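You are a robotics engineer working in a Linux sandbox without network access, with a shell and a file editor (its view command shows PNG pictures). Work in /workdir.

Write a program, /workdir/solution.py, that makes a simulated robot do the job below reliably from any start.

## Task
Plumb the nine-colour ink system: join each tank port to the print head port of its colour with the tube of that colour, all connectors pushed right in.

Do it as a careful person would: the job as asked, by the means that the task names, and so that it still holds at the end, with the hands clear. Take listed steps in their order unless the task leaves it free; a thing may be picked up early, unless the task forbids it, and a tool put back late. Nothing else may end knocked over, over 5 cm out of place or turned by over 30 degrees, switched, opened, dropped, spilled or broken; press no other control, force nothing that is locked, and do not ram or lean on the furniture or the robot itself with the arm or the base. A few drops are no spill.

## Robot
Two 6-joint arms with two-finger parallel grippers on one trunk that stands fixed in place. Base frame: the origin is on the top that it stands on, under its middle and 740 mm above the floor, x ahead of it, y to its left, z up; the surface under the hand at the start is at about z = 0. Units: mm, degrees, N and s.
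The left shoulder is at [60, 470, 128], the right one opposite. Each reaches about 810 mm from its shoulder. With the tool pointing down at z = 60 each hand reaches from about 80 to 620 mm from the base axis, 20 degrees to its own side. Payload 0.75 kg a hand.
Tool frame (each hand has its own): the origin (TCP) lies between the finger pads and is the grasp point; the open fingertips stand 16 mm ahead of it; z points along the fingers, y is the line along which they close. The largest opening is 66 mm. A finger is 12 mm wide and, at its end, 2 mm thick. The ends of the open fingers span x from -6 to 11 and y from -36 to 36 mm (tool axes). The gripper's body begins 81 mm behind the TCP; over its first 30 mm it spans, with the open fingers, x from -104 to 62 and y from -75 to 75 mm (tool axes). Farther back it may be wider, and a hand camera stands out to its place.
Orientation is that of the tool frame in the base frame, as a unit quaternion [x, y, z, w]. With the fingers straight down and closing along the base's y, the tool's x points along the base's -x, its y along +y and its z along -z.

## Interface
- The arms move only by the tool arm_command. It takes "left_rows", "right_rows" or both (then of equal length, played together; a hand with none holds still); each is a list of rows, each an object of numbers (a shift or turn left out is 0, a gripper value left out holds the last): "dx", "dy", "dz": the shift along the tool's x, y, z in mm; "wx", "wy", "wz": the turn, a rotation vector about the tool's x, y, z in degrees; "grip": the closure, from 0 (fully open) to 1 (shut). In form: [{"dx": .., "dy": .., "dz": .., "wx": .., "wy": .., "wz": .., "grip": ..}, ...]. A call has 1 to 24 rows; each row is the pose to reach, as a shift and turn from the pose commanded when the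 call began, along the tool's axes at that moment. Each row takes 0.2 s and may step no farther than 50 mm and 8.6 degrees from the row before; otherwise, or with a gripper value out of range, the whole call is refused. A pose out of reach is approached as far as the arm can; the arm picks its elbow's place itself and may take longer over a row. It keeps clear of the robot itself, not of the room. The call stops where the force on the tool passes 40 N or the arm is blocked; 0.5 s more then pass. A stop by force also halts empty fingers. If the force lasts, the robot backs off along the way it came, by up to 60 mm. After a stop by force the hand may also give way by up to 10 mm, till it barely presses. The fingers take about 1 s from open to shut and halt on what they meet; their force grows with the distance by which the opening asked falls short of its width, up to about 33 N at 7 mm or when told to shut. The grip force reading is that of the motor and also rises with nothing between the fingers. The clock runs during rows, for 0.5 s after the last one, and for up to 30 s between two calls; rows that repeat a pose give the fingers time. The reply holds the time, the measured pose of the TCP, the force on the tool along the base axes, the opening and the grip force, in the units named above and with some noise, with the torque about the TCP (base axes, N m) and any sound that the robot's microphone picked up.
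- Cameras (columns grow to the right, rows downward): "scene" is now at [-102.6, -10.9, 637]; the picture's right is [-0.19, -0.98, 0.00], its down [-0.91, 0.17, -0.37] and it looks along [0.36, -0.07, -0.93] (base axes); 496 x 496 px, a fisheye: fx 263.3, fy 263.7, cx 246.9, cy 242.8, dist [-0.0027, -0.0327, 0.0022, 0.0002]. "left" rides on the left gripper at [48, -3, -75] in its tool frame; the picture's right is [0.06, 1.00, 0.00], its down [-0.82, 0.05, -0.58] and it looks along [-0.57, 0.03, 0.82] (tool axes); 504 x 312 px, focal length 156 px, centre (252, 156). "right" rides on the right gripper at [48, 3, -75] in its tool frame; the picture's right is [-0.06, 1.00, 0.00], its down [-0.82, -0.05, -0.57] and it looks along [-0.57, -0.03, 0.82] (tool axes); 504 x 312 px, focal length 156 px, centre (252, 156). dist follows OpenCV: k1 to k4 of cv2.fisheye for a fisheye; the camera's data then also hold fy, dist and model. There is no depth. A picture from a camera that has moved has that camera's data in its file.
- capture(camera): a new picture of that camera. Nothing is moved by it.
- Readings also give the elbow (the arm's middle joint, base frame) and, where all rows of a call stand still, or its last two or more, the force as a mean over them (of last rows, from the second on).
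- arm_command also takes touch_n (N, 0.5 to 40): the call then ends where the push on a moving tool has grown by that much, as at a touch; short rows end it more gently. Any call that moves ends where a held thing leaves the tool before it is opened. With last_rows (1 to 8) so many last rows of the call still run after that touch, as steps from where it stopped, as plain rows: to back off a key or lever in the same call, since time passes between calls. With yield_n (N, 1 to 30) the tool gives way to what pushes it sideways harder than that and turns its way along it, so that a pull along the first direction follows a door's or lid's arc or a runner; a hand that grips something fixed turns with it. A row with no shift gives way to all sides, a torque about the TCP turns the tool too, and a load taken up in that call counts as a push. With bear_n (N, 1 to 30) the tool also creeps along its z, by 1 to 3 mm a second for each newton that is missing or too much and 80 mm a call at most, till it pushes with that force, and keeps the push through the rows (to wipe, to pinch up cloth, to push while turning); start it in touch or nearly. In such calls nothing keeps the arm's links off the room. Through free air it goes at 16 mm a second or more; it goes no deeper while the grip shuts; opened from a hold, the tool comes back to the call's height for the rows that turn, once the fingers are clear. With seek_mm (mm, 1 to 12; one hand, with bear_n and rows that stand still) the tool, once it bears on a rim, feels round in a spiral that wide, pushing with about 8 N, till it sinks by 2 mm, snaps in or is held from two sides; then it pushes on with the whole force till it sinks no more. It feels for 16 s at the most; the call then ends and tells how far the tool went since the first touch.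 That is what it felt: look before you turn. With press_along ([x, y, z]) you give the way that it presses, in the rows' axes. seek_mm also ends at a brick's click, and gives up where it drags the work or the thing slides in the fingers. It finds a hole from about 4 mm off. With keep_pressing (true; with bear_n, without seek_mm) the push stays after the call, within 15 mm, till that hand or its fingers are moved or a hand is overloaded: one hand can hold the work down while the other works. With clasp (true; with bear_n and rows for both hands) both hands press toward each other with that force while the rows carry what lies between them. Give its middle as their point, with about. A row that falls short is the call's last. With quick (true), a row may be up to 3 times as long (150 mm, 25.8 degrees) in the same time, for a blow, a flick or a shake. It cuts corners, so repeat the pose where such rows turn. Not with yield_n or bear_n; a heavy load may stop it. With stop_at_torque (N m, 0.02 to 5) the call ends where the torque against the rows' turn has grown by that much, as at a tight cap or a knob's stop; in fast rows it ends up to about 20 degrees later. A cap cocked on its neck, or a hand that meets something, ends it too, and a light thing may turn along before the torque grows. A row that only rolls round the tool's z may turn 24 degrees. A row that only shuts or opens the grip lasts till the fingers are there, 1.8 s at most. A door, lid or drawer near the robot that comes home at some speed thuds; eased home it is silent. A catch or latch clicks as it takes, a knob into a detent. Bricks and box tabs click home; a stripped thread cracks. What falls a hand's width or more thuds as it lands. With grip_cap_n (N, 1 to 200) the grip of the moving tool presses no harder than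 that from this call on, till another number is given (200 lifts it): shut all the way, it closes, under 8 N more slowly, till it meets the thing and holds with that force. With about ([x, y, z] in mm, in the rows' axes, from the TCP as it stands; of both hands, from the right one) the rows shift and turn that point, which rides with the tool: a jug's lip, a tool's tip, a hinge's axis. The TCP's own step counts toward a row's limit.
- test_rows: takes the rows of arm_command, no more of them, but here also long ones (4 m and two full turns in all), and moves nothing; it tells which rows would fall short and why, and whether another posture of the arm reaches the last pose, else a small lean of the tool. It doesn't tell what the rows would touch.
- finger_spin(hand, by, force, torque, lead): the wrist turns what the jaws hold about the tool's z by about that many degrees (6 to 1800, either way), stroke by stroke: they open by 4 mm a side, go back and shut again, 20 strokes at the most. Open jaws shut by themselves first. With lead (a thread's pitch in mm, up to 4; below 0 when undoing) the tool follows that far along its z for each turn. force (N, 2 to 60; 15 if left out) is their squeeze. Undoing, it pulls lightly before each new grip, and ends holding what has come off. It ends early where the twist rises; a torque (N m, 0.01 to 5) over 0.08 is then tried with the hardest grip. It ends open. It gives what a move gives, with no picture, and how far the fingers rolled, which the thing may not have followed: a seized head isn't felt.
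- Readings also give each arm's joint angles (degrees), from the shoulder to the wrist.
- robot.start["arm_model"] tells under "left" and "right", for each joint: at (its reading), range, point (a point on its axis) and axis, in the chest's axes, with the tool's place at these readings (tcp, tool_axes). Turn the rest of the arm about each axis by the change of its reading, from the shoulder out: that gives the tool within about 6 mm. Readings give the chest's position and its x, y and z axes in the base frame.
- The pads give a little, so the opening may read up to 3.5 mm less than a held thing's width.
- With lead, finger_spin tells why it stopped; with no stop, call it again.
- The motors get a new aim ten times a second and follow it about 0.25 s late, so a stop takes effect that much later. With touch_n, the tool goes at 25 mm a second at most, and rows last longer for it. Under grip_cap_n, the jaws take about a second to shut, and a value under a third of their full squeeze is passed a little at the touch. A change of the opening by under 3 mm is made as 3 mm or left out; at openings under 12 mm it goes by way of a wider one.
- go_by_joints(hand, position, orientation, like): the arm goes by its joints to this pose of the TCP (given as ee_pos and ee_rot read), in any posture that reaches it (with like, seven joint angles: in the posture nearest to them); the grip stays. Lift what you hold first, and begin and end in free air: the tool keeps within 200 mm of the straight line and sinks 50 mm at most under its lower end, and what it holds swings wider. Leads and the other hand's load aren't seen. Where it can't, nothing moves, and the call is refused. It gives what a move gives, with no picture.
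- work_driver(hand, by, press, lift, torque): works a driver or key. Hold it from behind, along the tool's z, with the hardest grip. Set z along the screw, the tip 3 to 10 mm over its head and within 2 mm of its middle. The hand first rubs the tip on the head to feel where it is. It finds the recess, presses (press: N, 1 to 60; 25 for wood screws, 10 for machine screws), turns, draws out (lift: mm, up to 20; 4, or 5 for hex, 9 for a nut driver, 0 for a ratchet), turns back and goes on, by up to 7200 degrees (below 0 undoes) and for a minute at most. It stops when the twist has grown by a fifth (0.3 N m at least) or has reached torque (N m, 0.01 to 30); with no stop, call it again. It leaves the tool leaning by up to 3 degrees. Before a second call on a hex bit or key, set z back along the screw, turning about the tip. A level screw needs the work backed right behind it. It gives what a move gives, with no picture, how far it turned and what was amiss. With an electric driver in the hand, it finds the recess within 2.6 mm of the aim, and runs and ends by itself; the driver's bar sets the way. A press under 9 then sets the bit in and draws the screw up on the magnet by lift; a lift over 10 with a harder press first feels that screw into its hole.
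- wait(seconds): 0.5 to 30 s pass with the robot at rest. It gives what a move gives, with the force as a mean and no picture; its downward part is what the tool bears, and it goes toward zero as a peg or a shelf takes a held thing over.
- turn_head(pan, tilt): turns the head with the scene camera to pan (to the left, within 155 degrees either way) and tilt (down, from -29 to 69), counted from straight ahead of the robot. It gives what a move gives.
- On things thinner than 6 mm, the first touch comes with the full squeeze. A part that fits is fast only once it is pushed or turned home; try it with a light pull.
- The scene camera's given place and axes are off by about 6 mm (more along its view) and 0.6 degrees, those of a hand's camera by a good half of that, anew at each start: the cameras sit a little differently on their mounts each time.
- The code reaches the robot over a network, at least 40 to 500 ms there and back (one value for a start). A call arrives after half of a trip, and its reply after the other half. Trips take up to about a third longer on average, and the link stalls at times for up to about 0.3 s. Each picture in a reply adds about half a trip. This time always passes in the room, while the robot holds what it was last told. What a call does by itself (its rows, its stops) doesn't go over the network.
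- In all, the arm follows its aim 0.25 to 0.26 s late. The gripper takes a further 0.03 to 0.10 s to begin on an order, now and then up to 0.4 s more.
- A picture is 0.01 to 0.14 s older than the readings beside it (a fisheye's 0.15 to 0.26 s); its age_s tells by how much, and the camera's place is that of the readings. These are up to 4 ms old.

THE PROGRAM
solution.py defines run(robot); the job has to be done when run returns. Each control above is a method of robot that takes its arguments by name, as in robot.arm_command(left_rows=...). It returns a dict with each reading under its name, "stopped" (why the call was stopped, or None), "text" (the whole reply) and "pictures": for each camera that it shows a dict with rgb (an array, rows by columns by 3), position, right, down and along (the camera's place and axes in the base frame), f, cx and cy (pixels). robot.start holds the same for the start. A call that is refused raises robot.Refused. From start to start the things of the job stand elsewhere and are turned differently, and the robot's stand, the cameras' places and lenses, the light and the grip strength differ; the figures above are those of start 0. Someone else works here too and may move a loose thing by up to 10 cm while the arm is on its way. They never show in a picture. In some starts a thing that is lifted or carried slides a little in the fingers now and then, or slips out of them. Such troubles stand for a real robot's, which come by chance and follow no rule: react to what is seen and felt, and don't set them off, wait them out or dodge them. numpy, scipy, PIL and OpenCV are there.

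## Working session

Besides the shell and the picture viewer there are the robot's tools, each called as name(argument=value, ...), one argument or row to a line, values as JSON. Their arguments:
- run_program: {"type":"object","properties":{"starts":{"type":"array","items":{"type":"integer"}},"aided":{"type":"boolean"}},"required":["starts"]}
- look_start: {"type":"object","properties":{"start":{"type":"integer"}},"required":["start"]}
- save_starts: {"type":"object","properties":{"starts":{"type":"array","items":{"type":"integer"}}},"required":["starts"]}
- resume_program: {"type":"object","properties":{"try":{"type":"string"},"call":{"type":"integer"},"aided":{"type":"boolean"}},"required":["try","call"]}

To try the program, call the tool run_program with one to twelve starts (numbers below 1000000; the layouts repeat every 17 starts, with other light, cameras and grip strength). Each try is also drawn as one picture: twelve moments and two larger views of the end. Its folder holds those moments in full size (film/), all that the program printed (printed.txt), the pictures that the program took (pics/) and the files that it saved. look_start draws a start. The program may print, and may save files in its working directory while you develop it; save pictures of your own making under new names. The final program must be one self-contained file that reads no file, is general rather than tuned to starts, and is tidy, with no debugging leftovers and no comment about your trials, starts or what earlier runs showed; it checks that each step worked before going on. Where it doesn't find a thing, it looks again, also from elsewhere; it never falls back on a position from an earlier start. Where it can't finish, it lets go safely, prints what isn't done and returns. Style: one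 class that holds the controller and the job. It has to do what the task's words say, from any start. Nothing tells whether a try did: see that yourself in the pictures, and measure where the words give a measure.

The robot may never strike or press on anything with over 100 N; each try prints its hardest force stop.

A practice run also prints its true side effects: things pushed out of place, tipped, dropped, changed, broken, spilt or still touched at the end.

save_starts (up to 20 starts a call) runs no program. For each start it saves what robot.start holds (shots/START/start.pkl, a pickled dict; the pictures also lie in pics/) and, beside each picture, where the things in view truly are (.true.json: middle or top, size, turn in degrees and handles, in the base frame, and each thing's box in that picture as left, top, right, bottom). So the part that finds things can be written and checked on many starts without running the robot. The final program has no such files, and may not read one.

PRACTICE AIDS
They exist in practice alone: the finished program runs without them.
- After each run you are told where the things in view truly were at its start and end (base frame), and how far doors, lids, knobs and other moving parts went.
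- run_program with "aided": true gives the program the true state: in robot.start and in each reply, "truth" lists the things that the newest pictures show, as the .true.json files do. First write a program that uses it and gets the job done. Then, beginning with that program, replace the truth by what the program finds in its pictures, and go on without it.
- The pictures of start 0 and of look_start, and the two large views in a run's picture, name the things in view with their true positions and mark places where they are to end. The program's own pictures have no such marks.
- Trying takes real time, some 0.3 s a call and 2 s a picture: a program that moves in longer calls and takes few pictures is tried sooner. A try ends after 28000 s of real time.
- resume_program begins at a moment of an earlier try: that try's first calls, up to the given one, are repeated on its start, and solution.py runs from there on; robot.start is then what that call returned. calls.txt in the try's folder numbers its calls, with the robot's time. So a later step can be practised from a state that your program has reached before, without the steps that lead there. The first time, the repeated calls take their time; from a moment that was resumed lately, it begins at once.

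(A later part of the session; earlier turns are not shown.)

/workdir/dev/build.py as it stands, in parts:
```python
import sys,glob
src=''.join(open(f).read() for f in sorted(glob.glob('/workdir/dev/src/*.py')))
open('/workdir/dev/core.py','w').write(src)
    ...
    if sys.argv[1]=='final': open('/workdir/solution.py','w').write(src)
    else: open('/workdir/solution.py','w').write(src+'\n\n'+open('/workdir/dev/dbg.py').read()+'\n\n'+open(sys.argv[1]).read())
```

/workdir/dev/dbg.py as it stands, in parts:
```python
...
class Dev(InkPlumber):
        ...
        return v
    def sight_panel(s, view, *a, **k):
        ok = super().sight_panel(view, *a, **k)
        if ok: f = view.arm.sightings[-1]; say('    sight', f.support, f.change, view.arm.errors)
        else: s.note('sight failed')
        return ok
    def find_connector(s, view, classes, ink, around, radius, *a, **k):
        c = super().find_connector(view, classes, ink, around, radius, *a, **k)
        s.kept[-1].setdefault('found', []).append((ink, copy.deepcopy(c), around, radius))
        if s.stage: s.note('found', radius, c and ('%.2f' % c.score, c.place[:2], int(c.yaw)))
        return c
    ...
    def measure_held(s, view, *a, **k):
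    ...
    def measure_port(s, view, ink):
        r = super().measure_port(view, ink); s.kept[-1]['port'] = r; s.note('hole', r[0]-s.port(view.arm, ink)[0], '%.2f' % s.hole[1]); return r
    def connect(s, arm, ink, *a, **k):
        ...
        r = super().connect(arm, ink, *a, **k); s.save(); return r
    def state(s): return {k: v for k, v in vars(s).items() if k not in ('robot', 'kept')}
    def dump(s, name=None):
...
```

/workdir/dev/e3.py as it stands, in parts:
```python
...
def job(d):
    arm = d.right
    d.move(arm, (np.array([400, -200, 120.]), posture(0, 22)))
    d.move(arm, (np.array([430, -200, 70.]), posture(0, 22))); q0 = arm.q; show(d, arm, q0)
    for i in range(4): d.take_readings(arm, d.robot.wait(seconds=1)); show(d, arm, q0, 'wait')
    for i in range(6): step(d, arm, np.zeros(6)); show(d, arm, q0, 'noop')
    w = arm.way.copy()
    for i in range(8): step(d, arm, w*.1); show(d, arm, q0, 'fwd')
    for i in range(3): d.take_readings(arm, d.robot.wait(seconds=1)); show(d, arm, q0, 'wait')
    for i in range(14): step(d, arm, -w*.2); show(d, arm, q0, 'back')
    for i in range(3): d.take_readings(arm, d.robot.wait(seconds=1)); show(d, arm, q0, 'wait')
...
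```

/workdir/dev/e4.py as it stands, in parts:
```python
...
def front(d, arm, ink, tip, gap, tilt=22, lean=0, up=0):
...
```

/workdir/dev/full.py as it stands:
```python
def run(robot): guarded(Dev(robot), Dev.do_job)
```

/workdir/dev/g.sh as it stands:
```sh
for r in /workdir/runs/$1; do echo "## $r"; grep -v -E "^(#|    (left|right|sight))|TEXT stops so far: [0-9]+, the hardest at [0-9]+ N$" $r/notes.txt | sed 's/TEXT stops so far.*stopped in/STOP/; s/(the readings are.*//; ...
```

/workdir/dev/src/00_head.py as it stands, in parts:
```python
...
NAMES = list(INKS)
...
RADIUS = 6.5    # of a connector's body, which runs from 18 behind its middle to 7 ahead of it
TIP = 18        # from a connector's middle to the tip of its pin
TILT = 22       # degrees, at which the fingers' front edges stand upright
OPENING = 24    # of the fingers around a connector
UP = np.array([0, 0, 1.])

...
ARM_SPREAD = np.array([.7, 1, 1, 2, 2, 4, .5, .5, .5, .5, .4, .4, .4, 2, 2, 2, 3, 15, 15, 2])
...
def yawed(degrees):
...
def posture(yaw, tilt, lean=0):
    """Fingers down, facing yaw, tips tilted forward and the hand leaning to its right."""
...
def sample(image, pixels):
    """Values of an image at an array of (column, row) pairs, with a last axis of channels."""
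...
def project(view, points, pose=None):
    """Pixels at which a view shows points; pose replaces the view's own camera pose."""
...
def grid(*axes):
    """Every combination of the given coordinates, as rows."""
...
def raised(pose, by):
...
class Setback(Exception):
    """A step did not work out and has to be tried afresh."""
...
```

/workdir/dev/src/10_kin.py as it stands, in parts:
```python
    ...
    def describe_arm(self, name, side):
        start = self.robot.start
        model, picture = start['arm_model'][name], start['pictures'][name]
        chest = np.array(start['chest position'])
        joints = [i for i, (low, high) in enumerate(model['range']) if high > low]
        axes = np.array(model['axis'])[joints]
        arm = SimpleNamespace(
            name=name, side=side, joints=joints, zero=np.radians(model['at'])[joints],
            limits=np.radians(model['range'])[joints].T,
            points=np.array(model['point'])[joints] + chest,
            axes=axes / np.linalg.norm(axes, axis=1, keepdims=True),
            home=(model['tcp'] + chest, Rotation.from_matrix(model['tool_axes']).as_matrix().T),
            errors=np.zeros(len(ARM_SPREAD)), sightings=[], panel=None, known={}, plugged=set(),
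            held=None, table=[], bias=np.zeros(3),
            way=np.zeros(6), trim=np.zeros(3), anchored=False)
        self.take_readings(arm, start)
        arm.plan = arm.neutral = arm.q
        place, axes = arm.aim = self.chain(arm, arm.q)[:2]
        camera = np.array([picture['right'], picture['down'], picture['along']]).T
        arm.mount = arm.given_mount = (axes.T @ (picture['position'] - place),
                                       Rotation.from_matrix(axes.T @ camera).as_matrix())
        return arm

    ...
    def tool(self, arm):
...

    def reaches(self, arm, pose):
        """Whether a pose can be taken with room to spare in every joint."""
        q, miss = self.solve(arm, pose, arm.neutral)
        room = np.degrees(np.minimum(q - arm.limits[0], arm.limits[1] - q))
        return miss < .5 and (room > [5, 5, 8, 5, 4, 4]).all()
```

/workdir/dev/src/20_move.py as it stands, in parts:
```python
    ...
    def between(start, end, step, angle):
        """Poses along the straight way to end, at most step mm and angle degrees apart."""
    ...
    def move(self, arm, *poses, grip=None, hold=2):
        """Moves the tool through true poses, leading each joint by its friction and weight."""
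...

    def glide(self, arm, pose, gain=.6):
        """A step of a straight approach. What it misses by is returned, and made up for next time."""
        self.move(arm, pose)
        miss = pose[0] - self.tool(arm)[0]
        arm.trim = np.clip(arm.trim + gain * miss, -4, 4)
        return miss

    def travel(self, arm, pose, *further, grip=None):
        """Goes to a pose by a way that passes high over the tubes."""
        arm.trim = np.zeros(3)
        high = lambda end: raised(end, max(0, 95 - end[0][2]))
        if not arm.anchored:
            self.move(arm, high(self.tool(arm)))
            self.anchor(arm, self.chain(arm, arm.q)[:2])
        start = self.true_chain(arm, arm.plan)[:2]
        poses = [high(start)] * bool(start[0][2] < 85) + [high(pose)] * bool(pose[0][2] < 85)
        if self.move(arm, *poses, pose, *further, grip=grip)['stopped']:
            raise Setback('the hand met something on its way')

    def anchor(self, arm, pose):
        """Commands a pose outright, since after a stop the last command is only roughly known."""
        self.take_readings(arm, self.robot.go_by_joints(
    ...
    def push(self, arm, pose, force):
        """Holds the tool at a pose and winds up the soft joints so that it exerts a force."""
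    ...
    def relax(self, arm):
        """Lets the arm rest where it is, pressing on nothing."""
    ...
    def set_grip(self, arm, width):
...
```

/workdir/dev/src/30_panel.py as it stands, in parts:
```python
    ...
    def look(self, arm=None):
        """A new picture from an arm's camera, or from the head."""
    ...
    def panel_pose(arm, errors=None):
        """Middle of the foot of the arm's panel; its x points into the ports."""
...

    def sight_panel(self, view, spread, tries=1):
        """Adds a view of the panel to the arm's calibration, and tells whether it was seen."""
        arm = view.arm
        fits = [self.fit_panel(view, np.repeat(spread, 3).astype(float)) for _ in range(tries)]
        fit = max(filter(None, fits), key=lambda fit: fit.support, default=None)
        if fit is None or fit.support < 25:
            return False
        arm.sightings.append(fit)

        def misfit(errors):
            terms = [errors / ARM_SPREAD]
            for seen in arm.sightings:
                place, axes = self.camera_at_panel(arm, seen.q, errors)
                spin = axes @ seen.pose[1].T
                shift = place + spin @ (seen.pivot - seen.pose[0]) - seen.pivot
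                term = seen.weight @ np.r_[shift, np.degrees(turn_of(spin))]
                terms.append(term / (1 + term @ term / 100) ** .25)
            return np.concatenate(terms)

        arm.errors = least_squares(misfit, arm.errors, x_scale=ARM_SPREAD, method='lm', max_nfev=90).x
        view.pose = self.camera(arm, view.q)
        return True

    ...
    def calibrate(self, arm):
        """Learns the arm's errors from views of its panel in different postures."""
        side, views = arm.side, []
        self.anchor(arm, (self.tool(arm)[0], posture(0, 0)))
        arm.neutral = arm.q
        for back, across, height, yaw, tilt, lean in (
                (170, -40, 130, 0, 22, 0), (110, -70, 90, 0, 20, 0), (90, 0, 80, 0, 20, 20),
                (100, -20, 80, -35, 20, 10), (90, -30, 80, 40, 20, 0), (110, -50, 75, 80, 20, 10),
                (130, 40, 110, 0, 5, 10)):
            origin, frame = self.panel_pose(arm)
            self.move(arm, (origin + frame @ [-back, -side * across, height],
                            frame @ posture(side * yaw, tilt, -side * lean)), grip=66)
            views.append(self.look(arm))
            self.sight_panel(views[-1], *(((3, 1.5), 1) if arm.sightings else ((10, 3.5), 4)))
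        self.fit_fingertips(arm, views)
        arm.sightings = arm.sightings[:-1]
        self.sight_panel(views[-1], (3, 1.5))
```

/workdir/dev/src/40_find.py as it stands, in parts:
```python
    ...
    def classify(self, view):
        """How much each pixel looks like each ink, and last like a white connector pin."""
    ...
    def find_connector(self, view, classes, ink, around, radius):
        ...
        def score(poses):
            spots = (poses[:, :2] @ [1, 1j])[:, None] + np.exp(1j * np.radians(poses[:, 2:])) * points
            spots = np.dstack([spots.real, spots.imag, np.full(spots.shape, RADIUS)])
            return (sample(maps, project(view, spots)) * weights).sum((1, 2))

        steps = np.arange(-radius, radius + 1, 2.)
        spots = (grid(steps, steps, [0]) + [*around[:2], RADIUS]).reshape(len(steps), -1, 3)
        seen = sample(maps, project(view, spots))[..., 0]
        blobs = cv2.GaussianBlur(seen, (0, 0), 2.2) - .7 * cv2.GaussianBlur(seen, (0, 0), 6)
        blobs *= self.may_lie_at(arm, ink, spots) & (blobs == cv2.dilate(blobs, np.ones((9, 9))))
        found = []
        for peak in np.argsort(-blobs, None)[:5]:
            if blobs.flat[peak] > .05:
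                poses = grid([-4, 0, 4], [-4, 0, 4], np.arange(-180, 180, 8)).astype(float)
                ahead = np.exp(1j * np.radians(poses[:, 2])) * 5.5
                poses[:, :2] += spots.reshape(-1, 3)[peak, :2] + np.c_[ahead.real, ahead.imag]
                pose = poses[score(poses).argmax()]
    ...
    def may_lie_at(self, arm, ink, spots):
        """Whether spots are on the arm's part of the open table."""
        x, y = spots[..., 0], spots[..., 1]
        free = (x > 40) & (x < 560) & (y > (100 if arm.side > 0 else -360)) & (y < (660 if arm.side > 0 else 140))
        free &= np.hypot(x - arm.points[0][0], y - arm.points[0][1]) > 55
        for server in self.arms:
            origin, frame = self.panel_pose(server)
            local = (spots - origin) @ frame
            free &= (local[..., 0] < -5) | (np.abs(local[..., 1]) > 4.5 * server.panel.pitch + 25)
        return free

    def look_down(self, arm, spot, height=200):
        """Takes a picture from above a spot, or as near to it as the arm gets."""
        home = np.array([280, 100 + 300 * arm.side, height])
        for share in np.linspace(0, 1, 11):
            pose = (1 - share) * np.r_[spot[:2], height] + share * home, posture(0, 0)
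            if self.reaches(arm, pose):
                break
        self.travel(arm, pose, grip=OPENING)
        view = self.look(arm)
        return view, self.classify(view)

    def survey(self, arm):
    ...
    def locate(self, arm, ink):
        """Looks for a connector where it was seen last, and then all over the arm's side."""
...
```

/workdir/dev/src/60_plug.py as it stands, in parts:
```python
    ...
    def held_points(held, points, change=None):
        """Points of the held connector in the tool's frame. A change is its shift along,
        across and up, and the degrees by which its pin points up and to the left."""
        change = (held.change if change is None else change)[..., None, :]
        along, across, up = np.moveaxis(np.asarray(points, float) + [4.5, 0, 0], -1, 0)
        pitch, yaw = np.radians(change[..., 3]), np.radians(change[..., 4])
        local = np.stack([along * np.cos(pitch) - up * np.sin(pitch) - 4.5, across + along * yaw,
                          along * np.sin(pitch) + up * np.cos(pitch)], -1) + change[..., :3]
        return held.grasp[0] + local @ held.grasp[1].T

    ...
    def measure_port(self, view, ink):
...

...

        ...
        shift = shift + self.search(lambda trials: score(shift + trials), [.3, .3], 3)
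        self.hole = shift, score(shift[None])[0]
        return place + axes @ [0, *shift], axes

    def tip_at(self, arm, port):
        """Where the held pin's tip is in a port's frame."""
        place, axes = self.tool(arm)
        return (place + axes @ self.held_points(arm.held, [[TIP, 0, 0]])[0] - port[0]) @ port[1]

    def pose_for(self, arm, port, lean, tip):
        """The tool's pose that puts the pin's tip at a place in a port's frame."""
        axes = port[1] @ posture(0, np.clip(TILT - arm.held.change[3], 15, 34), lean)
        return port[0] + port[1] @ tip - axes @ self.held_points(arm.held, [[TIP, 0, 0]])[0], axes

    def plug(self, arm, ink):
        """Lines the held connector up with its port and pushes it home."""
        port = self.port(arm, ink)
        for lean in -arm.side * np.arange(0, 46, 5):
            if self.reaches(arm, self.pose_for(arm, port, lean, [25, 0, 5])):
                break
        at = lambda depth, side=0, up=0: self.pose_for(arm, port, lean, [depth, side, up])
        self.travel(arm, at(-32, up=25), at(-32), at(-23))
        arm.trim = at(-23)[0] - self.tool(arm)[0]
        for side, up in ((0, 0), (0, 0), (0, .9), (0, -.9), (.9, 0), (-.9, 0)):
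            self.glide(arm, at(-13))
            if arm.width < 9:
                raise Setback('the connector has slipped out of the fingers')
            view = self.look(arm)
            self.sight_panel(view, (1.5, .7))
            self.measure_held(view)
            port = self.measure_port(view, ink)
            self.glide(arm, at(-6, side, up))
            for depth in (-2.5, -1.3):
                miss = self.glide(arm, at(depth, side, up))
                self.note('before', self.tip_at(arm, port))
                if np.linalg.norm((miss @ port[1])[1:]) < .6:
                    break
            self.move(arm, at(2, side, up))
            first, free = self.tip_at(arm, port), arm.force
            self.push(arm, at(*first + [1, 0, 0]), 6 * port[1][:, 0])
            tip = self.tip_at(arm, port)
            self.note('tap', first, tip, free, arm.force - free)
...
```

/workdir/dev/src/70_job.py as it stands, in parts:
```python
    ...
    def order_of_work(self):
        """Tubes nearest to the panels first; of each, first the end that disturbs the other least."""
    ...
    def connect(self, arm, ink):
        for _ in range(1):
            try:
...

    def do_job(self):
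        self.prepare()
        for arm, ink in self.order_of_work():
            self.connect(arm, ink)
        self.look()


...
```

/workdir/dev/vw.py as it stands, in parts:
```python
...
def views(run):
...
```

```bash
cd /workdir && sh dev/g.sh '019*' | grep -v -E "found 200|found 30" | sed -E 's/^[0-9]+ push ([0-9]+) (\[[^]]*\]) (\[[^]]*\]) \[[^]]*\] (True|False)/p\1\2\3\4/; s/False//' | tr '\n' ';' | sed 's/=====/\n==/g; s/##/\n##/g'
```

```text
## /workdir/runs/019_start0;45 
== left teal t 74.5;47 grasp [0, -18, 22];49 grasp [0, -18, 22];54 closed [-0.3 -0.4 2.7] table 2.5 12.4 33.0;56 held [-0.3 0.3 0.3 3.8 -0.6] [69 132];59 held [-0. 0.4 0.4 2.5 -0.2] [161 97];59 hole [-0. 0.1 0.1] 0.75;61 before [-2. -0. 0.1];63 tap [2. -0.2 -0.2] [3.9 -0.1 -0.8] [-7. 1.9 -0.7] [-2.4 -0.1 -1.1];p10[6.5 -0.4 -0.9][-4.1 -1.5 -2.2];p14[8.5 -0.3 -0.8][-10.3 -1.1 0.8];p18[11.9 -0.3 -0.8][-9.6 -2.4 -1.7];p22[13.9 -0.5 -1.5][-21.6 -1.6 0.9]True;72 
== right teal t 118.3;74 grasp [0, 18, 22];76 grasp [0, 18, 22];81 closed [0.9 1.5 2.1] table 2.1 12.4 32.8;83 held [-1.2 0.1 -0.2 -2.8 0.1] [64 139];86 held [-2.6 0. -0.2 -4.5 -0.5] [116 91];86 hole [0. 0.2 -0.2] 0.56;88 before [-4.3 1.4 0.3];89 before [-4.2 1.4 0.2];91 tap [-4. 1.7 -1. ] [-1. 0.2 -0.8] [-18.7 -17.3 2.3] [11.9 19.2 3. ];p10[-0.5 0.2 -1. ][6.1 17.8 2.9];p14[-0.2 0.1 -1.7][-0.4 14.3 0.9];p18[0.9 -0.2 -1.6][-7.4 12.4 -0.3];p22[1.4 -0.1 -1.7][-12. 7.8 -2. ];p26[2.2 0.3 -1.6][-14.1 6.7 -2.9];99 SETBACK the connector did not snap in;103 
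== right red t 172.4;105 grasp [0, 6, 22];107 grasp [0, 6, 22];108 SETBACK a pose is out of reach;111 
== left red t 189.0;113 grasp [0, -12, 22];115 grasp [0, -12, 22];121 closed [1.2 0. 1.4] table 1.1 12.2 32.6;123 held [0.5 0.3 -0. -0.4 0.2] [94 135];126 held [0.2 0.2 -0.2 -1.5 -0.6] [188 132];126 hole [-0. 0. 0.3] 0.76;128 before [-3.2 0.8 -1.2];129 before [-1.3 0. 0.3];131 tap [1.4 -1. 0.3] [2.4 -0.8 0.5] [-11.6 4.6 1.9] [3.7 -3.3 -1.6];136 held [0.1 0.2 -0.2 -1.4 -0.7] [169 129];136 hole [0. -0.1 0. ] 0.75;138 before [-1.9 -0.1 -0.5];140 tap [0.4 -0.7 0.5] [1.7 -0.4 0.5] [-9.3 3.2 1.3] [0.1 -1.7 -1.2];145 held [0. 0.3 -0.2 -1.3 -0.1] [170 129];145 hole [0. -0.1 -0. ] 0.74;147 before [-1.3 -1.1 1.7];148 before [-0.9 -0.5 1.1];150 tap [-0.3 -0.4 1. ] [1.6 -0.3 0.8] [-9.1 1.8 2.3] [0.7 -1.1 -1.6];p10[3.5 -0.5 1. ][-3.4 -0.6 -1.8];p14[5.5 -0.4 1.2][-13.2 0.5 -2.7];p18[9.5 -0.5 1.4][-13.7 -0.3 -2.2]True;158 
== left grey t 257.1;167 closed [1.6 0.5 1.1] table 0.8 11.9 32.8;169 held [-0.7 0.5 0. -0.1 0.5] [40 111];172 held [-1.4 0.2 -0.1 -0.6 0.3] [80 85];172 hole [0. -0.1 -0.1] 0.80;174 before [-2.1 0.2 -0.3];176 tap [0.8 -0.4 0.3] [1.9 -0.2 0.7] [-9.1 0.7 2.3] [-1.1 -1.3 -1.4];181 held [-1.4 0.3 -0. -0.5 0. ] [77 85];181 hole [0. -0.1 -0. ] 0.81;183 before [-2.6 0.3 -0.4];185 tap [0.4 -0.6 0.3] [2.1 -0.8 0.3] [-10.2 0.8 1.8] [-2.6 -0.9 -1.5];p10[4.1 -0.5 0.4][-4.9 -0.4 -1.5];p14[7.4 -0.5 0.5][-4.8 -0.9 -2.6];p18[9.8 -0.5 0.7][-16.7 -0.9 0.1]True;193 
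== right grey t 308.4;203 closed [-0.3 -0.5 0.4] table -0.0 11.9 33.5;205 held [-2.1 -0.8 -0.1 -0.6 -5.3] [39 117];208 held [-2.7 0.1 0. 0.6 -0. ] [89 75];208 hole [-0. -0. 0.] 0.54;210 before [-2.3 0.2 0.5];212 tap [-0.7 0.1 0.6] [1.9 0.3 0.9] [-11.1 -12.6 2.9] [-4.4 1.3 -3.9];p10[4.1 0.3 0.5][-0.3 11.9 -1.8];p14[5.6 0.1 0.6][-13.8 1.2 -4.7];p18[9.8 0.2 0.3][-14.2 6.9 -5.2]True;
## /workdir/runs/019_start1;45 
== left teal t 63.9;47 grasp [0, -24, 22];49 grasp [0, -24, 22];54 closed [-1. -0.3 5.8] table 5.9 12.2 31.1;56 held [-3.2 -0.9 -0.2 -9.3 -5.5] [38 135];59 held [-4.4 -0. -0.2 -6.7 -0.7] [114 119];59 hole [-0. 0.4 -0.4] 0.41;61 before [-6.2 -1.3 -2.1];62 before [-5.6 -1.1 -5.4];64 tap [-5.5 -1.1 -5.7] [-4.7 -1.2 -7. ] [-23. 2.6 -2.2] [14.8 -4.7 4.4];69 held [-4.2 -0.1 0.1 0.4 -0.1] [73 105];69 hole [0. -1.9 2.6] 0.19;71 before [-4.2 0.4 -1.7];72 before [-4.2 0.4 -1.8];74 tap [-1.6 1.2 -2.6] [-0.7 1.1 -4. ] [-19.2 5.1 0.7] [8.1 -5.3 5. ];79 held [-4.8 0.1 0.1 0.3 -0.1] [85 116];79 hole [0. -3.8 4.9] 0.12;81 before [-4.6 -0. -0.4];82 before [-4.4 -0. -1.2];84 tap [-3. -0.7 -4.1] [-1.7 -0.8 -5.9] [-21.1 4.4 -0.1] [10.9 -4.9 2.5];89 held [-5.1 0.2 0.2 0.9 0.5] [86 108];89 hole [-0. 1.7 3.6] 0.17;91 before [-1.9 -0.6 -0.9];93 tap [-1.8 -1. -3.2] [-1.3 -0.9 -3.8] [-14.2 3.6 1.6] [0.3 -2.4 -0.2];98 held [-4.9 0.3 0.1 0.3 0.7] [94 111];98 hole [0. -2.7 -0. ] 0.18;100 before [-3.6 1.9 -0.6];101 before [-1.2 1.1 0.6];103 tap [-1.1 0.4 -1.2] [-0.9 0.1 -1.6] [-13.6 2.2 1.7] [1.6 -0.9 0.4];108 held [-4.8 0.3 0.1 0.4 0.6] [93 112];108 hole [-0. 2.2 -1.3] 0.25;110 before [-2.7 -1.2 -0.1];112 tap [-0.8 -1.3 -0.7] [-0.7 -1.2 -0.9] [-8.7 1.3 0.4] [-6.9 1.5 -0.8];115 SETBACK the pin does not enter its port;119 
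== right teal t 155.4;121 grasp [0, 12, 22];123 grasp [0, 6, 22];128 closed [1.1 3.3 4.4] table 2.4 11.9 30.9;130 held [-1.4 0.1 -0.1 -3.7 -2.2] [34 136];133 held [-1.6 0.2 -0.1 -4.6 -0.3] [88 91];133 hole [-0. 0. -0.6] 0.34;135 before [-4.3 2. 0.6];136 before [-4.3 2.1 0.5];138 tap [-2.2 0.9 -0.2] [-1.1 0.9 -0.3] [-12.4 -9.8 2.6] [-3.2 -1.6 -2.2];143 held [-1.3 0.2 0. -0.3 -0.5] [88 91];143 hole [0. -0. -0.5] 0.35;145 before [-4.3 0.8 -1.2];146 before [-4.2 1.4 -1.2];148 tap [-4. 3. -1.4] [-4.1 3.1 -1.5] [-15.8 -13.3 0. ] [8. 14. 2.8];153 held [-1.1 0.5 -0. -0.8 -0.1] [101 96];153 hole [0. -0.1 -0.4] 0.44;155 before [-2.9 0.9 1.2];156 before [-2.6 0.9 1.2];158 tap [-1.4 0.8 1.3] [0.4 1.2 1.5] [-9.3 -7.7 4.2] [-7.2 -4.2 -3.2];p10[1. 1.4 1.5][-13.4 -6.8 -4.3];p14[1.5 1.5 1.6][-17.3 -4.2 -3.9];p18[1.9 1.3 1.3][-13. 6.6 -1.8];p22[2.3 1.5 1.3][-21.5 -0.3 -3.4];p26[8.8 1.1 3.5][-15.8 7.5 -2.7]True;168 
== right red t 216.2;170 grasp [0, 6, 22];172 grasp [0, 6, 22];177 closed [-0.6 1.3 2.3] table 1.9 11.9 31.0;179 held [-1.2 -0.4 -0.2 -4.1 -6.4] [45 139];182 held [-1.2 0.5 -0.3 -2.5 -0.1] [145 125];182 hole [0. -0.1 -0.2] 0.45;184 before [-1.8 0.7 0.5];185 before [-1.8 0.7 0.4];187 tap [0.1 0.6 0. ] [2.2 0.8 0.1] [-10.3 -9.1 2.4] [-3.4 2.7 -2.3];p10[2.7 0.8 0.1][-5.6 5.7 0.4];p14[3.5 1.2 0.3][-13.3 2.4 -3. ];p18[4. 1.1 0.1][-16.5 3.5 -0.1];p22[4.6 1.2 0.3][-22.1 2.1 -0.4];p26[9.2 0.9 1.7][-18. 9.3 0.4]True;197 
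== left red t 255.0;199 grasp [0, -6, 22];201 grasp [0, -6, 22];207 closed [-0.8 -0.8 2.8] table 3.0 11.9 30.8;209 held [0. 0.5 -0. -2.4 0.9] [29 128];212 held [-0.1 0.2 -0.1 -2.1 -0.4] [125 122];212 hole [-0. 0.2 -0.8] 0.31;214 before [-2.8 0.1 0.9];215 before [-1.9 -0.9 0.8];217 tap [0.4 -1.1 1. ] [1.6 -1.1 1. ] [-12.9 3.1 4.1] [0.3 -1.1 -3.2];222 held [0.2 0.2 0.1 -0.4 0. ] [124 129];222 hole [-0. 0.3 -0.8] 0.37;224 before [-2.5 0.2 -0.4];226 tap [-2.4 -0.2 -2.2] [-2.4 -0.2 -2.3] [-16.6 4.3 2.6] [2.9 -3.4 3.9];231 held [0.1 0.2 0.1 -0.3 -0.1] [133 133];231 hole [0. -0.1 -0.3] 0.27;233 before [-2.2 -0.1 1.1];235 tap [0.2 -0.6 1.1] [1.9 -0.4 1.2] [-10.4 3.7 2.2] [1.2 -1.7 -1.5];p10[3.4 -0.7 1.3][-5.7 -0.3 -3.4];p14[4. -0.6 1. ][-12.2 -0.2 -2.1];p18[6.2 -0.8 1.6][-8.5 -3.8 -1.6];p22[8.3 -0.6 1.6][-18.8 -2.7 1.4]True;244 
== left grey t 312.2;254 closed [0. -0.5 2.8] table 2.8 11.8 31.3;256 held [-0.4 0.7 0.2 0.7 -0. ] [18 98];259 held [-1.4 0.6 0. -0.3 -0.9] [71 93];259 hole [-0. 0.4 -0.2] 0.41;261 before [-4.1 0.1 -0.8];262 before [-2.7 -0.3 -0.2];264 tap [-2.6 -0.4 -2.9] [-2.6 -0.3 -3.3] [-18.6 0.9 3.1] [4.3 -1.4 4.4];269 held [-1.3 0.5 0. 0. -0.9] [69 90];269 hole [-0. 0. -0.4] 0.42;271 before [-2.6 1. 0.3];272 before [-2.6 0.9 -0. ];274 tap [-2.5 0.3 -3.5] [-2.6 0.2 -3.9] [-17.5 1.5 2.7] [3.6 -1.5 5.8];279 held [-1.3 0.5 0.1 0.1 -0.8] [72 91];279 hole [0. -0.1 -0.3] 0.40;281 before [-2.1 -0.4 1.1];283 tap [1. -0.5 1.3] [2.7 -0.4 1.6] [-10.5 0.6 2.6] [-0.8 -0.7 -1.9];p10[3.9 -0.5 1.6][-7. -0.1 -0.9];p14[4.6 -0.5 1.4][-10.7 -1.5 -1.1];p18[8.3 -0.6 1.6][-11.3 -0.6 -5.4]True;291 
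== right grey t 369.2;301 closed [-0.6 0.1 0.8] table 0.8 11.8 30.9;303 held [-0.4 0. 0.4 3.2 -0.5] [28 85];306 held [-0.6 0.1 -0.1 -0.7 0.1] [102 91];306 hole [0. -0.1 -0.4] 0.48;308 before [-3.1 -0.6 -2.6];309 before [-1.7 0. 1.4];311 tap [-0.7 0.3 1.2] [1.8 -0.2 1. ] [-14.4 -16.5 -0.5] [8.6 16.6 0.6];p10[3.6 0.3 0.9][-2.7 8. 0.8];p14[8.6 0. 1.1][-0.1 16.7 -0.6]True;
## /workdir/runs/019_start3;45 
== left teal t 76.8;47 grasp [-8, -18, 22];49 grasp [-8, -18, 22];54 closed [0.8 0.1 3.2] table 2.4 12.4 31.7;56 held [-4.5 0.5 -0.1 -2.4 0.5] [56 118];59 held [-4.8 0.5 -0.2 -4.6 0.4] [132 107];59 hole [-0. -0.3 0.1] 0.72;61 before [-3.3 -0.6 -1.5];62 before [-3.3 -0.6 -1.5];64 tap [-3.2 -0.2 -4.1] [-2.7 0.1 -5. ] [-18.6 4.3 1.1] [4.7 -3.1 3.2];69 held [-5.4 0.3 0. 0.1 0.3] [106 107];69 hole [-0. -0.3 0.2] 0.72;71 before [-2.3 0.1 0. ];73 tap [-0.7 -0.3 -0.3] [0.3 -0. -0.2] [-13.2 3.2 2.8] [1.6 -1.7 1.6];78 held [-5.3 0.3 0. -0.3 0.1] [116 98];78 hole [-0. -0.2 0. ] 0.74;80 before [-2.6 -0.2 0.6];82 tap [-0.3 -0.2 0.5] [0.6 -0.2 0.2] [-12.2 3.1 1.8] [1.5 -3.1 3.1];87 held [-5.4 0.1 0. -0.3 -0.1] [121 97];87 hole [-0. -0.2 0.1] 0.73;89 before [-2. -0.1 -0.5];91 tap [-0.9 -0.5 -1. ] [0.1 -0.4 -0.9] [-14.4 3.7 4.1] [4.6 -3.5 -1.1];96 held [-5.5 0.2 0. 0. 0.1] [123 101];96 hole [-0. -0.1 -0.2] 0.70;98 before [-2.4 0.5 -0.4];100 tap [-0.9 -0.1 -0.8] [0. -0.1 -0.6] [-12.6 2.1 1.3] [0.5 -1. 3.1];105 held [-5.5 0.2 0. -0. -0. ] [127 99];105 hole [-0. -0.1 -0.2] 0.72;107 before [-3. -1.3 0.2];109 tap [-0.8 -0.1 -1.4] [0.2 -0.4 -1.3] [-15.2 4.3 4. ] [2.9 -3.8 2.6];112 SETBACK the pin does not enter its port;116 
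== right teal t 182.8;118 grasp [0, 18, 22];120 grasp [8, 6, 22];125 closed [1.1 2.9 2.6] table 2.6 11.8 32.0;127 held [0.2 -0.3 -0.1 -0.9 -2.3] [41 129];130 held [0.4 -0. -0.1 -4.1 -0.7] [114 98];130 hole [-0. -0.1 -0.2] 0.58;132 before [-2.9 0.3 0.8];133 before [-2.1 0.3 -0.5];135 tap [-0.5 0.7 -0.7] [0.7 0.4 -0.8] [-11.4 -12.3 0.9] [2. 7.7 0.5];140 held [1.1 0. 0.1 -0.2 -0.4] [124 96];140 hole [0. 0.1 0.1] 0.41;142 before [-2.2 -0.1 0.1];144 tap [-0.4 0.3 -0.1] [1.6 0.3 -0.7] [-10.5 -12.6 -0.9] [-3.8 3. -0.2];p10[2.9 0.2 -0.7][-1. 13.6 4.5];p14[3.2 0.4 -0.8][-10.7 7.1 2.7];p18[3.8 0.6 -1.1][-17.8 1.9 -0.1];p22[4.5 0.8 -1.3][-20.8 1.6 1. ];p26[5.9 0.6 -1.3][-21.9 3.8 0.3];152 SETBACK the connector did not snap in;156 
== right red t 249.3;165 closed [0.3 -0. 1.7] table 1.7 11.8 32.2;167 held [-1.9 -0.4 -0.1 -1.1 -1.7] [45 147];170 held [-1.8 -0.1 -0.2 -1.5 -0.5] [177 129];170 hole [-0. -0. -0.2] 0.53;172 before [-1.7 0.8 -0.4];173 before [-0.5 -0.1 -0.3];175 tap [0.1 0.5 0.1] [2. 0.3 0.6] [-8.4 -8.1 0.4] [-3.7 2.2 0. ];p10[4.4 0.2 0.3][-6.8 3.2 -1.8];p14[5.9 0.4 0.1][-13.2 1.4 -0.7];p18[9.7 0.2 0.4][-15.6 5.7 -1.9]True;183 
== left red t 292.5;193 closed [0.5 -0.8 0.4] table 0.2 12.1 32.4;195 held [-0.7 0.9 -0.1 -0.9 4.8] [83 129];198 held [-0.8 0. -0.1 -0.3 0.2] [196 128];198 hole [-0. -0. -0.2] 0.68;200 before [-2.6 0.2 0.1];202 tap [1.4 -0.4 -0.1] [2.8 -0.3 -0.1] [-8.9 3. 0.5] [-2.1 -0.5 -1.9];207 held [-0.9 0.1 -0.1 -0.2 0.2] [191 130];207 hole [0. 0. -0.2] 0.66;209 before [-3.2 0.1 -0.5];211 tap [1.1 -0.2 0.1] [2.6 -0.3 0.1] [-8.6 4.1 1.5] [0.3 -3. -1.2];216 held [-0.8 0.1 -0. -0.2 0.1] [197 129];216 hole [-0. -0.2 0.1] 0.69;218 before [-2.7 0.1 1. ];220 tap [1.4 0.3 0.9] [2.8 0.3 1.1] [-8.7 3.5 -0.7] [-0.7 -1.4 0.4];225 held [-0.9 -0. -0.1 -0.7 -0.4] [180 130];225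 hole [0. 0.2 -0.3] 0.67;227 before [-2.6 -0.7 -0.9];228 before [-1.7 -0.5 -0.6];230 tap [0.3 -0.3 -0.5] [1.5 -0.4 0.2] [-11.5 3.6 2.7] [2.6 -1.4 -2.2];235 held [-0.9 0.1 -0.1 -0.5 0.1] [186 129];235 hole [-0. -0. -0.2] 0.65;237 before [-2.4 0.3 0.7];238 before [-0.3 0.1 0.2];240 tap [0.4 1.3 -0.4] [2.5 0. -0. ] [-6.3 2.7 0.4] [-2.1 -1.8 -0.5];p10[4.8 0.1 0.3][-5.5 -0.1 -2.7];p14[6.6 -0. -0.1][-13.5 -1.8 -0.5];p18[11. -0.3 0.1][-9.1 -3. -3.5]True;248 
== left grey t 385.8;257 closed [-0.2 -0.4 0.3] table 0.3 11.8 31.7;259 held [-1. 1.8 0.1 1.9 -0.1] [41 86];262 held [-1.2 0.2 0.1 0.2 -0.6] [88 67];262 hole [-0. -0.4 0.3] 0.77;264 before [-2.8 0.3 -0.3];266 tap [1.4 -0.1 0.1] [4.1 0. 0.2] [-8.7 2. -0.1] [1.6 -2.2 -1.8];p10[5.6 -0.1 -0.1][-5.6 -2.5 1.2];p14[6.4 -0.2 -0.1][-10.5 -2. 1.1];p18[10.8 -0.1 0.1][-9.3 -1.5 -1.1]True;274 
== right grey t 427.7;284 closed [0.3 0.3 0.8] table 0.6 11.8 32.5;286 held [-2.9 -0.8 0. 0.4 -3.1] [32 128];289 held [-3.5 -0.1 -0. -0.3 0. ] [105 86];289 hole [-0. -0.1 -0.5] 0.51;291 before [-2.2 -0.1 0.1];293 tap [-0.3 0.5 0.2] [2. 0.2 0.4] [-11.4 -13. -0.4] [7.2 15.1 1.9];p10[4.5 0.6 0.2][-2.4 8.8 0.4];p14[7.8 0.3 0.1][-6. 8.6 -1.7];p18[10. 0.6 0. ][-17.4 2. -1.4]True;
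```

```bash
cd /workdir && cp -r dev/src dev/src_019 && python3 - <<'E'
import re
def sub(f,a,b,n=1):
    s=open('dev/src/'+f).read(); assert a in s,(f,a); open('dev/src/'+f,'w').write(s.replace(a,b,n))
sub('00_head.py',"OPENING = 24    # of the fingers around a connector\n","OPENING = 24    # of the fingers on their way down to a connector\nSNUG = 17       # opening at which they just clear it\n")
sub('10_kin.py',"errors=np.zeros(len(ARM_SPREAD)), sightings=[], panel=None, known={}, plugged=set(),\n            held=None, table=[], bias=np.zeros(3),\n            way=np.zeros(6), trim=np.zeros(3), anchored=False)\n",
"errors=np.zeros(len(ARM_SPREAD)), sightings={}, panel=None, known={}, plugged=set(),\n            held=None, table=[], way=np.zeros(6), trim=np.zeros(3), anchored=False)\n        arm.limits[0, 2] = np.radians(13)  # the elbow is straight just short of this\n")
sub('10_kin.py',"[5, 5, 8, 5, 4, 4]).all()\n","[5, 5, 14, 5, 4, 4]).all()\n\n")
sub('10_kin.py',"\n\n\n    def reaches","\n\n    def reaches")
sub('20_move.py','''    def glide(self, arm, pose, gain=.6):
        """A step of a straight approach. What it misses by is returned, and made up for next time."""
        self.move(arm, pose)
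        miss = pose[0] - self.tool(arm)[0]
        arm.trim = np.clip(arm.trim + gain * miss, -4, 4)
        return miss
''','''    def glide(self, arm, *poses, gain=.6):
        """A step of a straight approach. What it misses by is returned, and made up for next time."""
        self.move(arm, *poses)
        miss = poses[-1][0] - self.tool(arm)[0]
        arm.trim = np.clip(arm.trim + gain * miss, -4, 4)
        return miss
''')
sub('20_move.py','''        poses = [high(start)] * bool(start[0][2] < 85) + [high(pose)] * bool(pose[0][2] < 85)
''','''        poses = [high(start)] * bool(start[0][2] < 85)
        way = self.between(high(start), high(pose), 20, 10)
        if any(map(self.hits_panel, way[:-1])):
            poses += [(place - [50, 0, 0], axes) for place, axes in (high(start), high(pose))]
        poses += [high(pose)] * bool(pose[0][2] < 85)
''')
sub('30_panel.py','''    def sight_panel(self, view, spread, tries=1):
        """Adds a view of the panel to the arm's calibration, and tells whether it was seen."""''','''    def sight_panel(self, view, label, spread, tries=1):
        """Adds a view of the panel to the arm's calibration, in place of one of the same label."""''')
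sub('30_panel.py',"arm.sightings.append(fit)","arm.sightings[label] = fit")
sub('30_panel.py',"for seen in arm.sightings:","for seen in arm.sightings.values():")
sub('30_panel.py',"self.sight_panel(views[-1], *(((3","self.sight_panel(views[-1], len(views), *(((3")
sub('30_panel.py',"""        arm.sightings = arm.sightings[:-1]
        self.sight_panel(views[-1], (3, 1.5))""","""        self.sight_panel(views[-1], len(views), (3, 1.5))""")
E
cat > dev/src/50_grasp.py <<'E'

    # ---------------------------------------------------------------- grasping

    def hits_panel(self, pose):
        """Whether the hand would touch a panel, or what stands behind its face."""
        corners = np.r_[grid([-104, -20, 62], [-75, 0, 75], [-81, -111]),
                        grid([-12, 12], [-38, 38], [-45]), grid([-1, 10], [-15, 15], [16])]
        for server, height in zip(self.arms, (135, 85)):
            origin, frame = self.panel_pose(server)
            x, y, z = ((corners @ pose[1].T + pose[0] - origin) @ frame).T
            if ((np.abs(y) < 4.5 * server.panel.pitch + 25)
                    & ((x > -3) & (z < 72) | (x > 8) & (z < height + 6))).any():
                return True
        return False

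    @staticmethod
    def seat(swing=0, lean=0, tilt=TILT):
        """The pose in the tool's frame of a connector that is taken with a fingertip on the table."""
        lie = posture(0, tilt).T
        depth = (RADIUS - (SNUG / 2 + 2) * abs(np.sin(np.radians(lean)))) / np.cos(np.radians(lean))
        return [9.2, 0, 16] + lie @ [9.5 if abs(swing) < 90 else 0, 0, depth], lie

    def grasp_at(self, connector, swing, lean, tilt):
        """The tool's pose around a connector. The swing is by how far it faces another way."""
        axes = posture(connector.yaw + swing, tilt, lean)
        middle, lie = self.seat(swing, lean, tilt)
        body = connector.place + yawed(connector.yaw) @ [-5, 0, 0]
        return body - axes @ (middle + lie @ [-5 if abs(swing) < 90 else 5, 0, 0]), axes

    def can_grasp(self, arm, connector, grasp):
        pose = self.grasp_at(connector, *grasp)
        return not self.hits_panel(pose) and self.reaches(arm, pose) and self.reaches(arm, raised(pose, 40))

    def plan_grasp(self, arm, connector):
        """The straightest grasp from behind, which serves for plugging; else one from the front."""
        swings, leans = np.array([0, -8, 8, -16, 16, -24, 24]), np.arange(-24, 25, 6)
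        for grasps, best in ((grid(swings, leans, [TILT]), [0, 0, TILT]),
                             (grid(180 + swings[[0, 3, 4]], leans, [TILT, 8, -6]), [180, 0, TILT])):
            for grasp in grasps[np.abs(grasps - best).sum(1).argsort(kind='stable')].tolist():
                if self.can_grasp(arm, connector, grasp):
                    return grasp
        raise Setback('its connector lies out of reach')

    def hover(self, arm, ink):
        """Brings the hand over a connector, and returns how it lies and how to grasp it."""
        connector = self.locate(arm, ink)
        for _ in range(3):
            grasp = self.plan_grasp(arm, connector)
            self.travel(arm, raised(self.grasp_at(connector, *grasp), 40), grip=OPENING)
            view = self.look(arm)
            connector = self.find_connector(view, self.classify(view), ink, connector.place, 30)
            if connector is None or connector.score < .45:
                break
            arm.known[ink] = connector
            again = self.plan_grasp(arm, connector)
            if abs(again[0] - grasp[0]) < 90:
                return connector, again
        raise Setback('its connector is not where it was')

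    def take_up(self, arm, ink, connector, grasp):
        """Goes down around a connector till a finger is on the table, and closes on it."""
        pose = self.grasp_at(connector, *grasp)
        slant = posture(connector.yaw + grasp[0], 0, grasp[1])[:, 2]
        table = np.median(arm.table[-3:]) if arm.table else 1
        above = lambda height: (pose[0] + UP * table + slant / slant[2] * height, pose[1])
        self.glide(arm, above(32), above(22), gain=1)
        self.glide(arm, above(9))
        if grasp[1]:
            self.set_grip(arm, SNUG)
        for below in (2.5, 5, 7.5):
            self.move(arm, above(-below))
            height = self.tool(arm)[0][2] - pose[0][2]
            if height > table - below + 1.3:
                break
        self.relax(arm)
        self.set_grip(arm, 0)
        self.note('closed', self.tool(arm)[0] - pose[0], 'table %.1f' % height, arm.width, arm.squeeze)
        if not (10 < arm.width < 14 and arm.squeeze > 12):
            raise Setback('the fingers missed its connector')
        arm.table.append(height)
        middle, lie = self.seat(*grasp)
        arm.held = SimpleNamespace(ink=ink, change=np.zeros(5), origin=raised(pose, height),
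                                   seat=(middle - lie[:, 2] * np.median(arm.table[:3]), lie))
        self.move(arm, above(30), raised(above(30), 45))

    def lay_better(self, arm, connector, grasp):
        """Lays the held connector on a free spot where it can be grasped from behind."""
        view = self.overview
        taken = cv2.GaussianBlur(view.classes[..., :9].max(-1), (0, 0), 1)
        spots = []
        for swing, radius in grid([45, 60, 75, 90], [0, 40, 80, 120, 160]):
            yaw = connector.yaw - swing * np.sign(connector.yaw)
            spot = SimpleNamespace(yaw=yaw, place=connector.place + radius * (yawed(yaw) - yawed(connector.yaw))[:, 0])
            if self.can_grasp(arm, spot, grasp) and self.can_grasp(arm, spot, [0, 0, TILT]):
                room = spot.place + grid(np.arange(-24, 20, 3), np.arange(-18, 19, 3), [-3]) @ yawed(yaw).T
                crowding = sample(taken, project(view, room)).mean()
                spots.append((10 * crowding + abs(swing - 70) / 100 + abs(radius - 110) / 200, spot))
        if not spots:
            raise Setback('there is no place to turn its connector')
        spot = arm.known[arm.held.ink] = min(spots, key=lambda pair: pair[0])[1]
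        self.note('lay', spot.place, int(spot.yaw))
        arm.held.origin = raised(self.grasp_at(spot, *grasp), arm.table[-1])
        self.let_go(arm)

    def fetch(self, arm, ink):
        """Takes up the arm's end of a tube so that it can be plugged in."""
        for _ in range(3):
            connector, grasp = self.hover(arm, ink)
            self.take_up(arm, ink, connector, grasp)
            if abs(grasp[0]) < 90:
                return
            self.lay_better(arm, connector, grasp)
        raise Setback('its connector keeps pointing away')

    def let_go(self, arm):
        """Puts down whatever the hand holds, and lifts the hand."""
        held, arm.held = arm.held, None
        if held and arm.width > 3 and self.tool(arm)[0][2] > held.origin[0][2] + 10:
            try:
                self.travel(arm, raised(held.origin, 20), raised(held.origin, 2))
            except Setback:
                self.relax(arm)
        self.set_grip(arm, OPENING)
        pose = self.tool(arm)
        self.move(arm, raised(pose, max(0, 95 - pose[0][2])))
E
python3 - <<'E'
s=open('/workdir/dev/src/60_plug.py').read()
s=s.replace('held.grasp[','held.seat[')
i=s.index("        self.hole = shift")
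s=s[:i]+'''        self.hole = shift, score(shift[None])[0]
        return place + axes @ [0, *shift] if score(shift[None])[0] > .25 and np.abs(shift).max() < 2.5 else place

    def tip_at(self, arm, port):
        """Where the held pin's tip is in a port's frame."""
        place, axes = self.tool(arm)
        return (place + axes @ self.held_points(arm.held, [[TIP, 0, 0]])[0] - port.place) @ port.axes

    def facing(self, arm, port, depth, side=0, up=0):
        """The tool's pose that puts the pin's tip at a place in a port's frame."""
        axes = port.axes @ posture(0, np.clip(TILT - arm.held.change[3], 15, 34), port.lean)
        tip = self.held_points(arm.held, [[TIP, 0, 0]])[0]
        return port.place + port.axes @ [depth, side, up] - axes @ tip, axes

    def line_up(self, arm, port, side, up):
        """Looks at the pin and the port from close by, and brings the pin just before the hole."""
        self.glide(arm, self.facing(arm, port, -14))
        if arm.width < 9:
            raise Setback('its connector slipped out of the fingers')
        view = self.look(arm)
        self.sight_panel(view, NAMES[arm.held.ink], (1.5, .7))
        self.measure_held(view)
        port.place = self.measure_port(view, arm.held.ink)
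        self.glide(arm, self.facing(arm, port, -7.5, side, up))
        for depth in (-4, -2.5):
            miss = self.glide(arm, self.facing(arm, port, depth, side, up)) @ port.axes
            self.note('before', self.tip_at(arm, port))
            if np.linalg.norm(miss[1:]) < .6 or miss[0] > 1.6:
                break

    def press(self, arm, port, across, forces):
        """Pushes along the port with growing forces, and tells whether the connector snapped in."""
        for force in forces:
            pose = self.facing(arm, port, self.tip_at(arm, port)[0] + 1, *across)
            reply = self.push(arm, pose, force * port.axes[:, 0])
            self.note('push', force, self.tip_at(arm, port), arm.force, 'snap' in reply['text'])
            if 'snap' in reply['text']:
                return True
        return False

    def insert(self, arm, port, side, up):
        """Sets the pin into the hole and pushes it home. Where the pin meets the panel's face
        instead, that tells how far it is from the camera, which no picture can."""
        self.move(arm, self.facing(arm, port, 2, side, up))
        first = self.tip_at(arm, port)
        self.note('tap', first, arm.force)
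        if self.press(arm, port, first[1:], (6, 11)):
            return True
        tip = self.tip_at(arm, port)
        if tip[0] < min(2.2, first[0] + 2.2):
            if first[0] < -1:
                middle, lie = arm.held.seat
                ray = self.held_points(arm.held, [[TIP, 0, 0]])[0] - arm.mount[0]
                arm.held.seat = middle - ray / (ray @ lie[:, 0]) * (first[0] + .3), lie
            return False
        if self.press(arm, port, tip[1:], (15, 19, 23, 27)):
            return True
        depth = self.tip_at(arm, port)[0]
        if depth < 3.5:
            return False
        self.regrip(arm, port, min(depth, 6))
        return self.press(arm, port, self.tip_at(arm, port)[1:], (11, 17, 22, 27, 32))

    def regrip(self, arm, port, depth):
        """Takes a fresh, straight hold of a connector that sticks half way in its port."""
        self.relax(arm)
        self.set_grip(arm, SNUG)
        middle, lie = self.seat()
        arm.held.seat, arm.held.change = (middle - lie[:, 2] * np.median(arm.table[:3]), lie), np.zeros(5)
        self.move(arm, self.facing(arm, port, depth))
        self.set_grip(arm, 0)
        self.note('regrip', self.tip_at(arm, port), arm.width)
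        if arm.width < 9:
            raise Setback('its connector fell out of the port')

    def plug(self, arm, ink):
        """Carries the held connector to its port, pushes it home and lets go of it."""
        place, axes = self.port(arm, ink)
        port = SimpleNamespace(place=place, axes=axes, lean=0)
        while abs(port.lean) < 45 and not self.reaches(arm, self.facing(arm, port, 22, up=5)):
            port.lean -= 5 * arm.side
        self.note('lean', port.lean)
        self.travel(arm, self.facing(arm, port, -32, up=25), self.facing(arm, port, -32))
        self.glide(arm, self.facing(arm, port, -23), gain=1)
        for side, up in ((0, 0), (0, 0), (0, 1.2), (0, -1.2), (1.2, 0), (-1.2, 0)):
            trim = arm.trim
            self.line_up(arm, port, side, up)
            home = self.insert(arm, port, side, up)
            self.relax(arm)
            if home:
                break
            arm.trim = trim
            self.move(arm, self.facing(arm, port, -23))
        else:
            raise Setback('its pin does not go into the port')
        arm.held = None
        arm.plugged.add(ink)
        self.set_grip(arm, SNUG + 1)
        place, spin = self.tool(arm)
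        slant = axes @ posture(0, 0, port.lean)[:, 2]
        self.move(arm, (place - 25 * slant - 4 * axes[:, 0], spin), (place - 65 * slant - 20 * axes[:, 0], spin), hold=0)

    def note(self, *words):
        pass
'''
open('/workdir/dev/src/60_plug.py','w').write(s)
s=open('/workdir/dev/src/40_find.py').read()
s=s.replace('''        view = self.look(arm)
        return view, self.classify(view)
''','''        view = self.overview = self.look(arm)
        view.classes = self.classify(view)
        return view, view.classes
''')
s=s.replace('''        blobs = cv2.GaussianBlur(seen, (0, 0), 2.2)''','''        for server in self.arms:
            if ink in server.plugged:
                place, axes = self.port(server, ink)
                sight = place - 13 * axes[:, 0] - view.pose[0]
                behind = view.pose[0] + sight * (RADIUS - view.pose[0][2]) / sight[2]
                seen *= np.linalg.norm(spots - behind, axis=-1) > 32
        blobs = cv2.GaussianBlur(seen, (0, 0), 2.2)''')
s=s.replace("(y > (100 if arm.side > 0 else -360)) & (y < (660 if arm.side > 0 else 140))","(y > -360) & (y < 660)\n        free &= (y - 120) * arm.side > (-200 if any(ink in server.plugged for server in self.arms) else -20)")
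open('/workdir/dev/src/40_find.py','w').write(s)
s=open('/workdir/dev/src/70_job.py').read()
s=s.replace("range(1)","range(3)")
s=s.replace('''        for arm, ink in self.order_of_work():
            self.connect(arm, ink)
''','''        for _ in range(2):
            for arm, ink in self.order_of_work():
                if ink not in arm.plugged:
                    self.connect(arm, ink)
''')
open('/workdir/dev/src/70_job.py','w').write(s)
s=open('/workdir/dev/dbg.py').read()
s=s.replace("def sight_panel(s, view, *a, **k):\n        ok = super().sight_panel(view, *a, **k)\n        if ok: f = view.arm.sightings[-1];","def sight_panel(s, view, label, *a, **k):\n        ok = super().sight_panel(view, label, *a, **k)\n        if ok: f = view.arm.sightings[label];")
s=s.replace("s.kept[-1]['port'] = r; s.note('hole', r[0]-s.port(view.arm, ink)[0], '%.2f' % s.hole[1])","s.kept[-1]['port'] = (r, s.port(view.arm, ink)[1]); s.note('hole', s.hole[0], '%.2f' % s.hole[1])")
s=s.replace("if k not in ('robot', 'kept')}","if k not in ('robot', 'kept', 'overview')}")
s=s.replace("s.note('found', radius, c and ('%.2f' % c.score, c.place[:2], int(c.yaw)))","s.note('found', radius, c and '%.2f %d %d %d' % (c.score, *c.place[:2], c.yaw))")
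open('/workdir/dev/dbg.py','w').write(s)
E
sed -i 's/^def run(robot): guarded(Dev(robot), Dev.do_job)/def run(robot): guarded(Dev(robot), Dev.do_job)/' dev/full.py; python3 dev/build.py dev/full.py && python3 -c "import ast;ast.parse(open('solution.py').read())" && python3 -m pyflakes solution.py 2>/dev/null | head; ls runs | sed 's/.*start//' | sort -n | uniq | tr '\n' ' '
```

```text
0 1 2 3 4 7 8 10 12 14 
```

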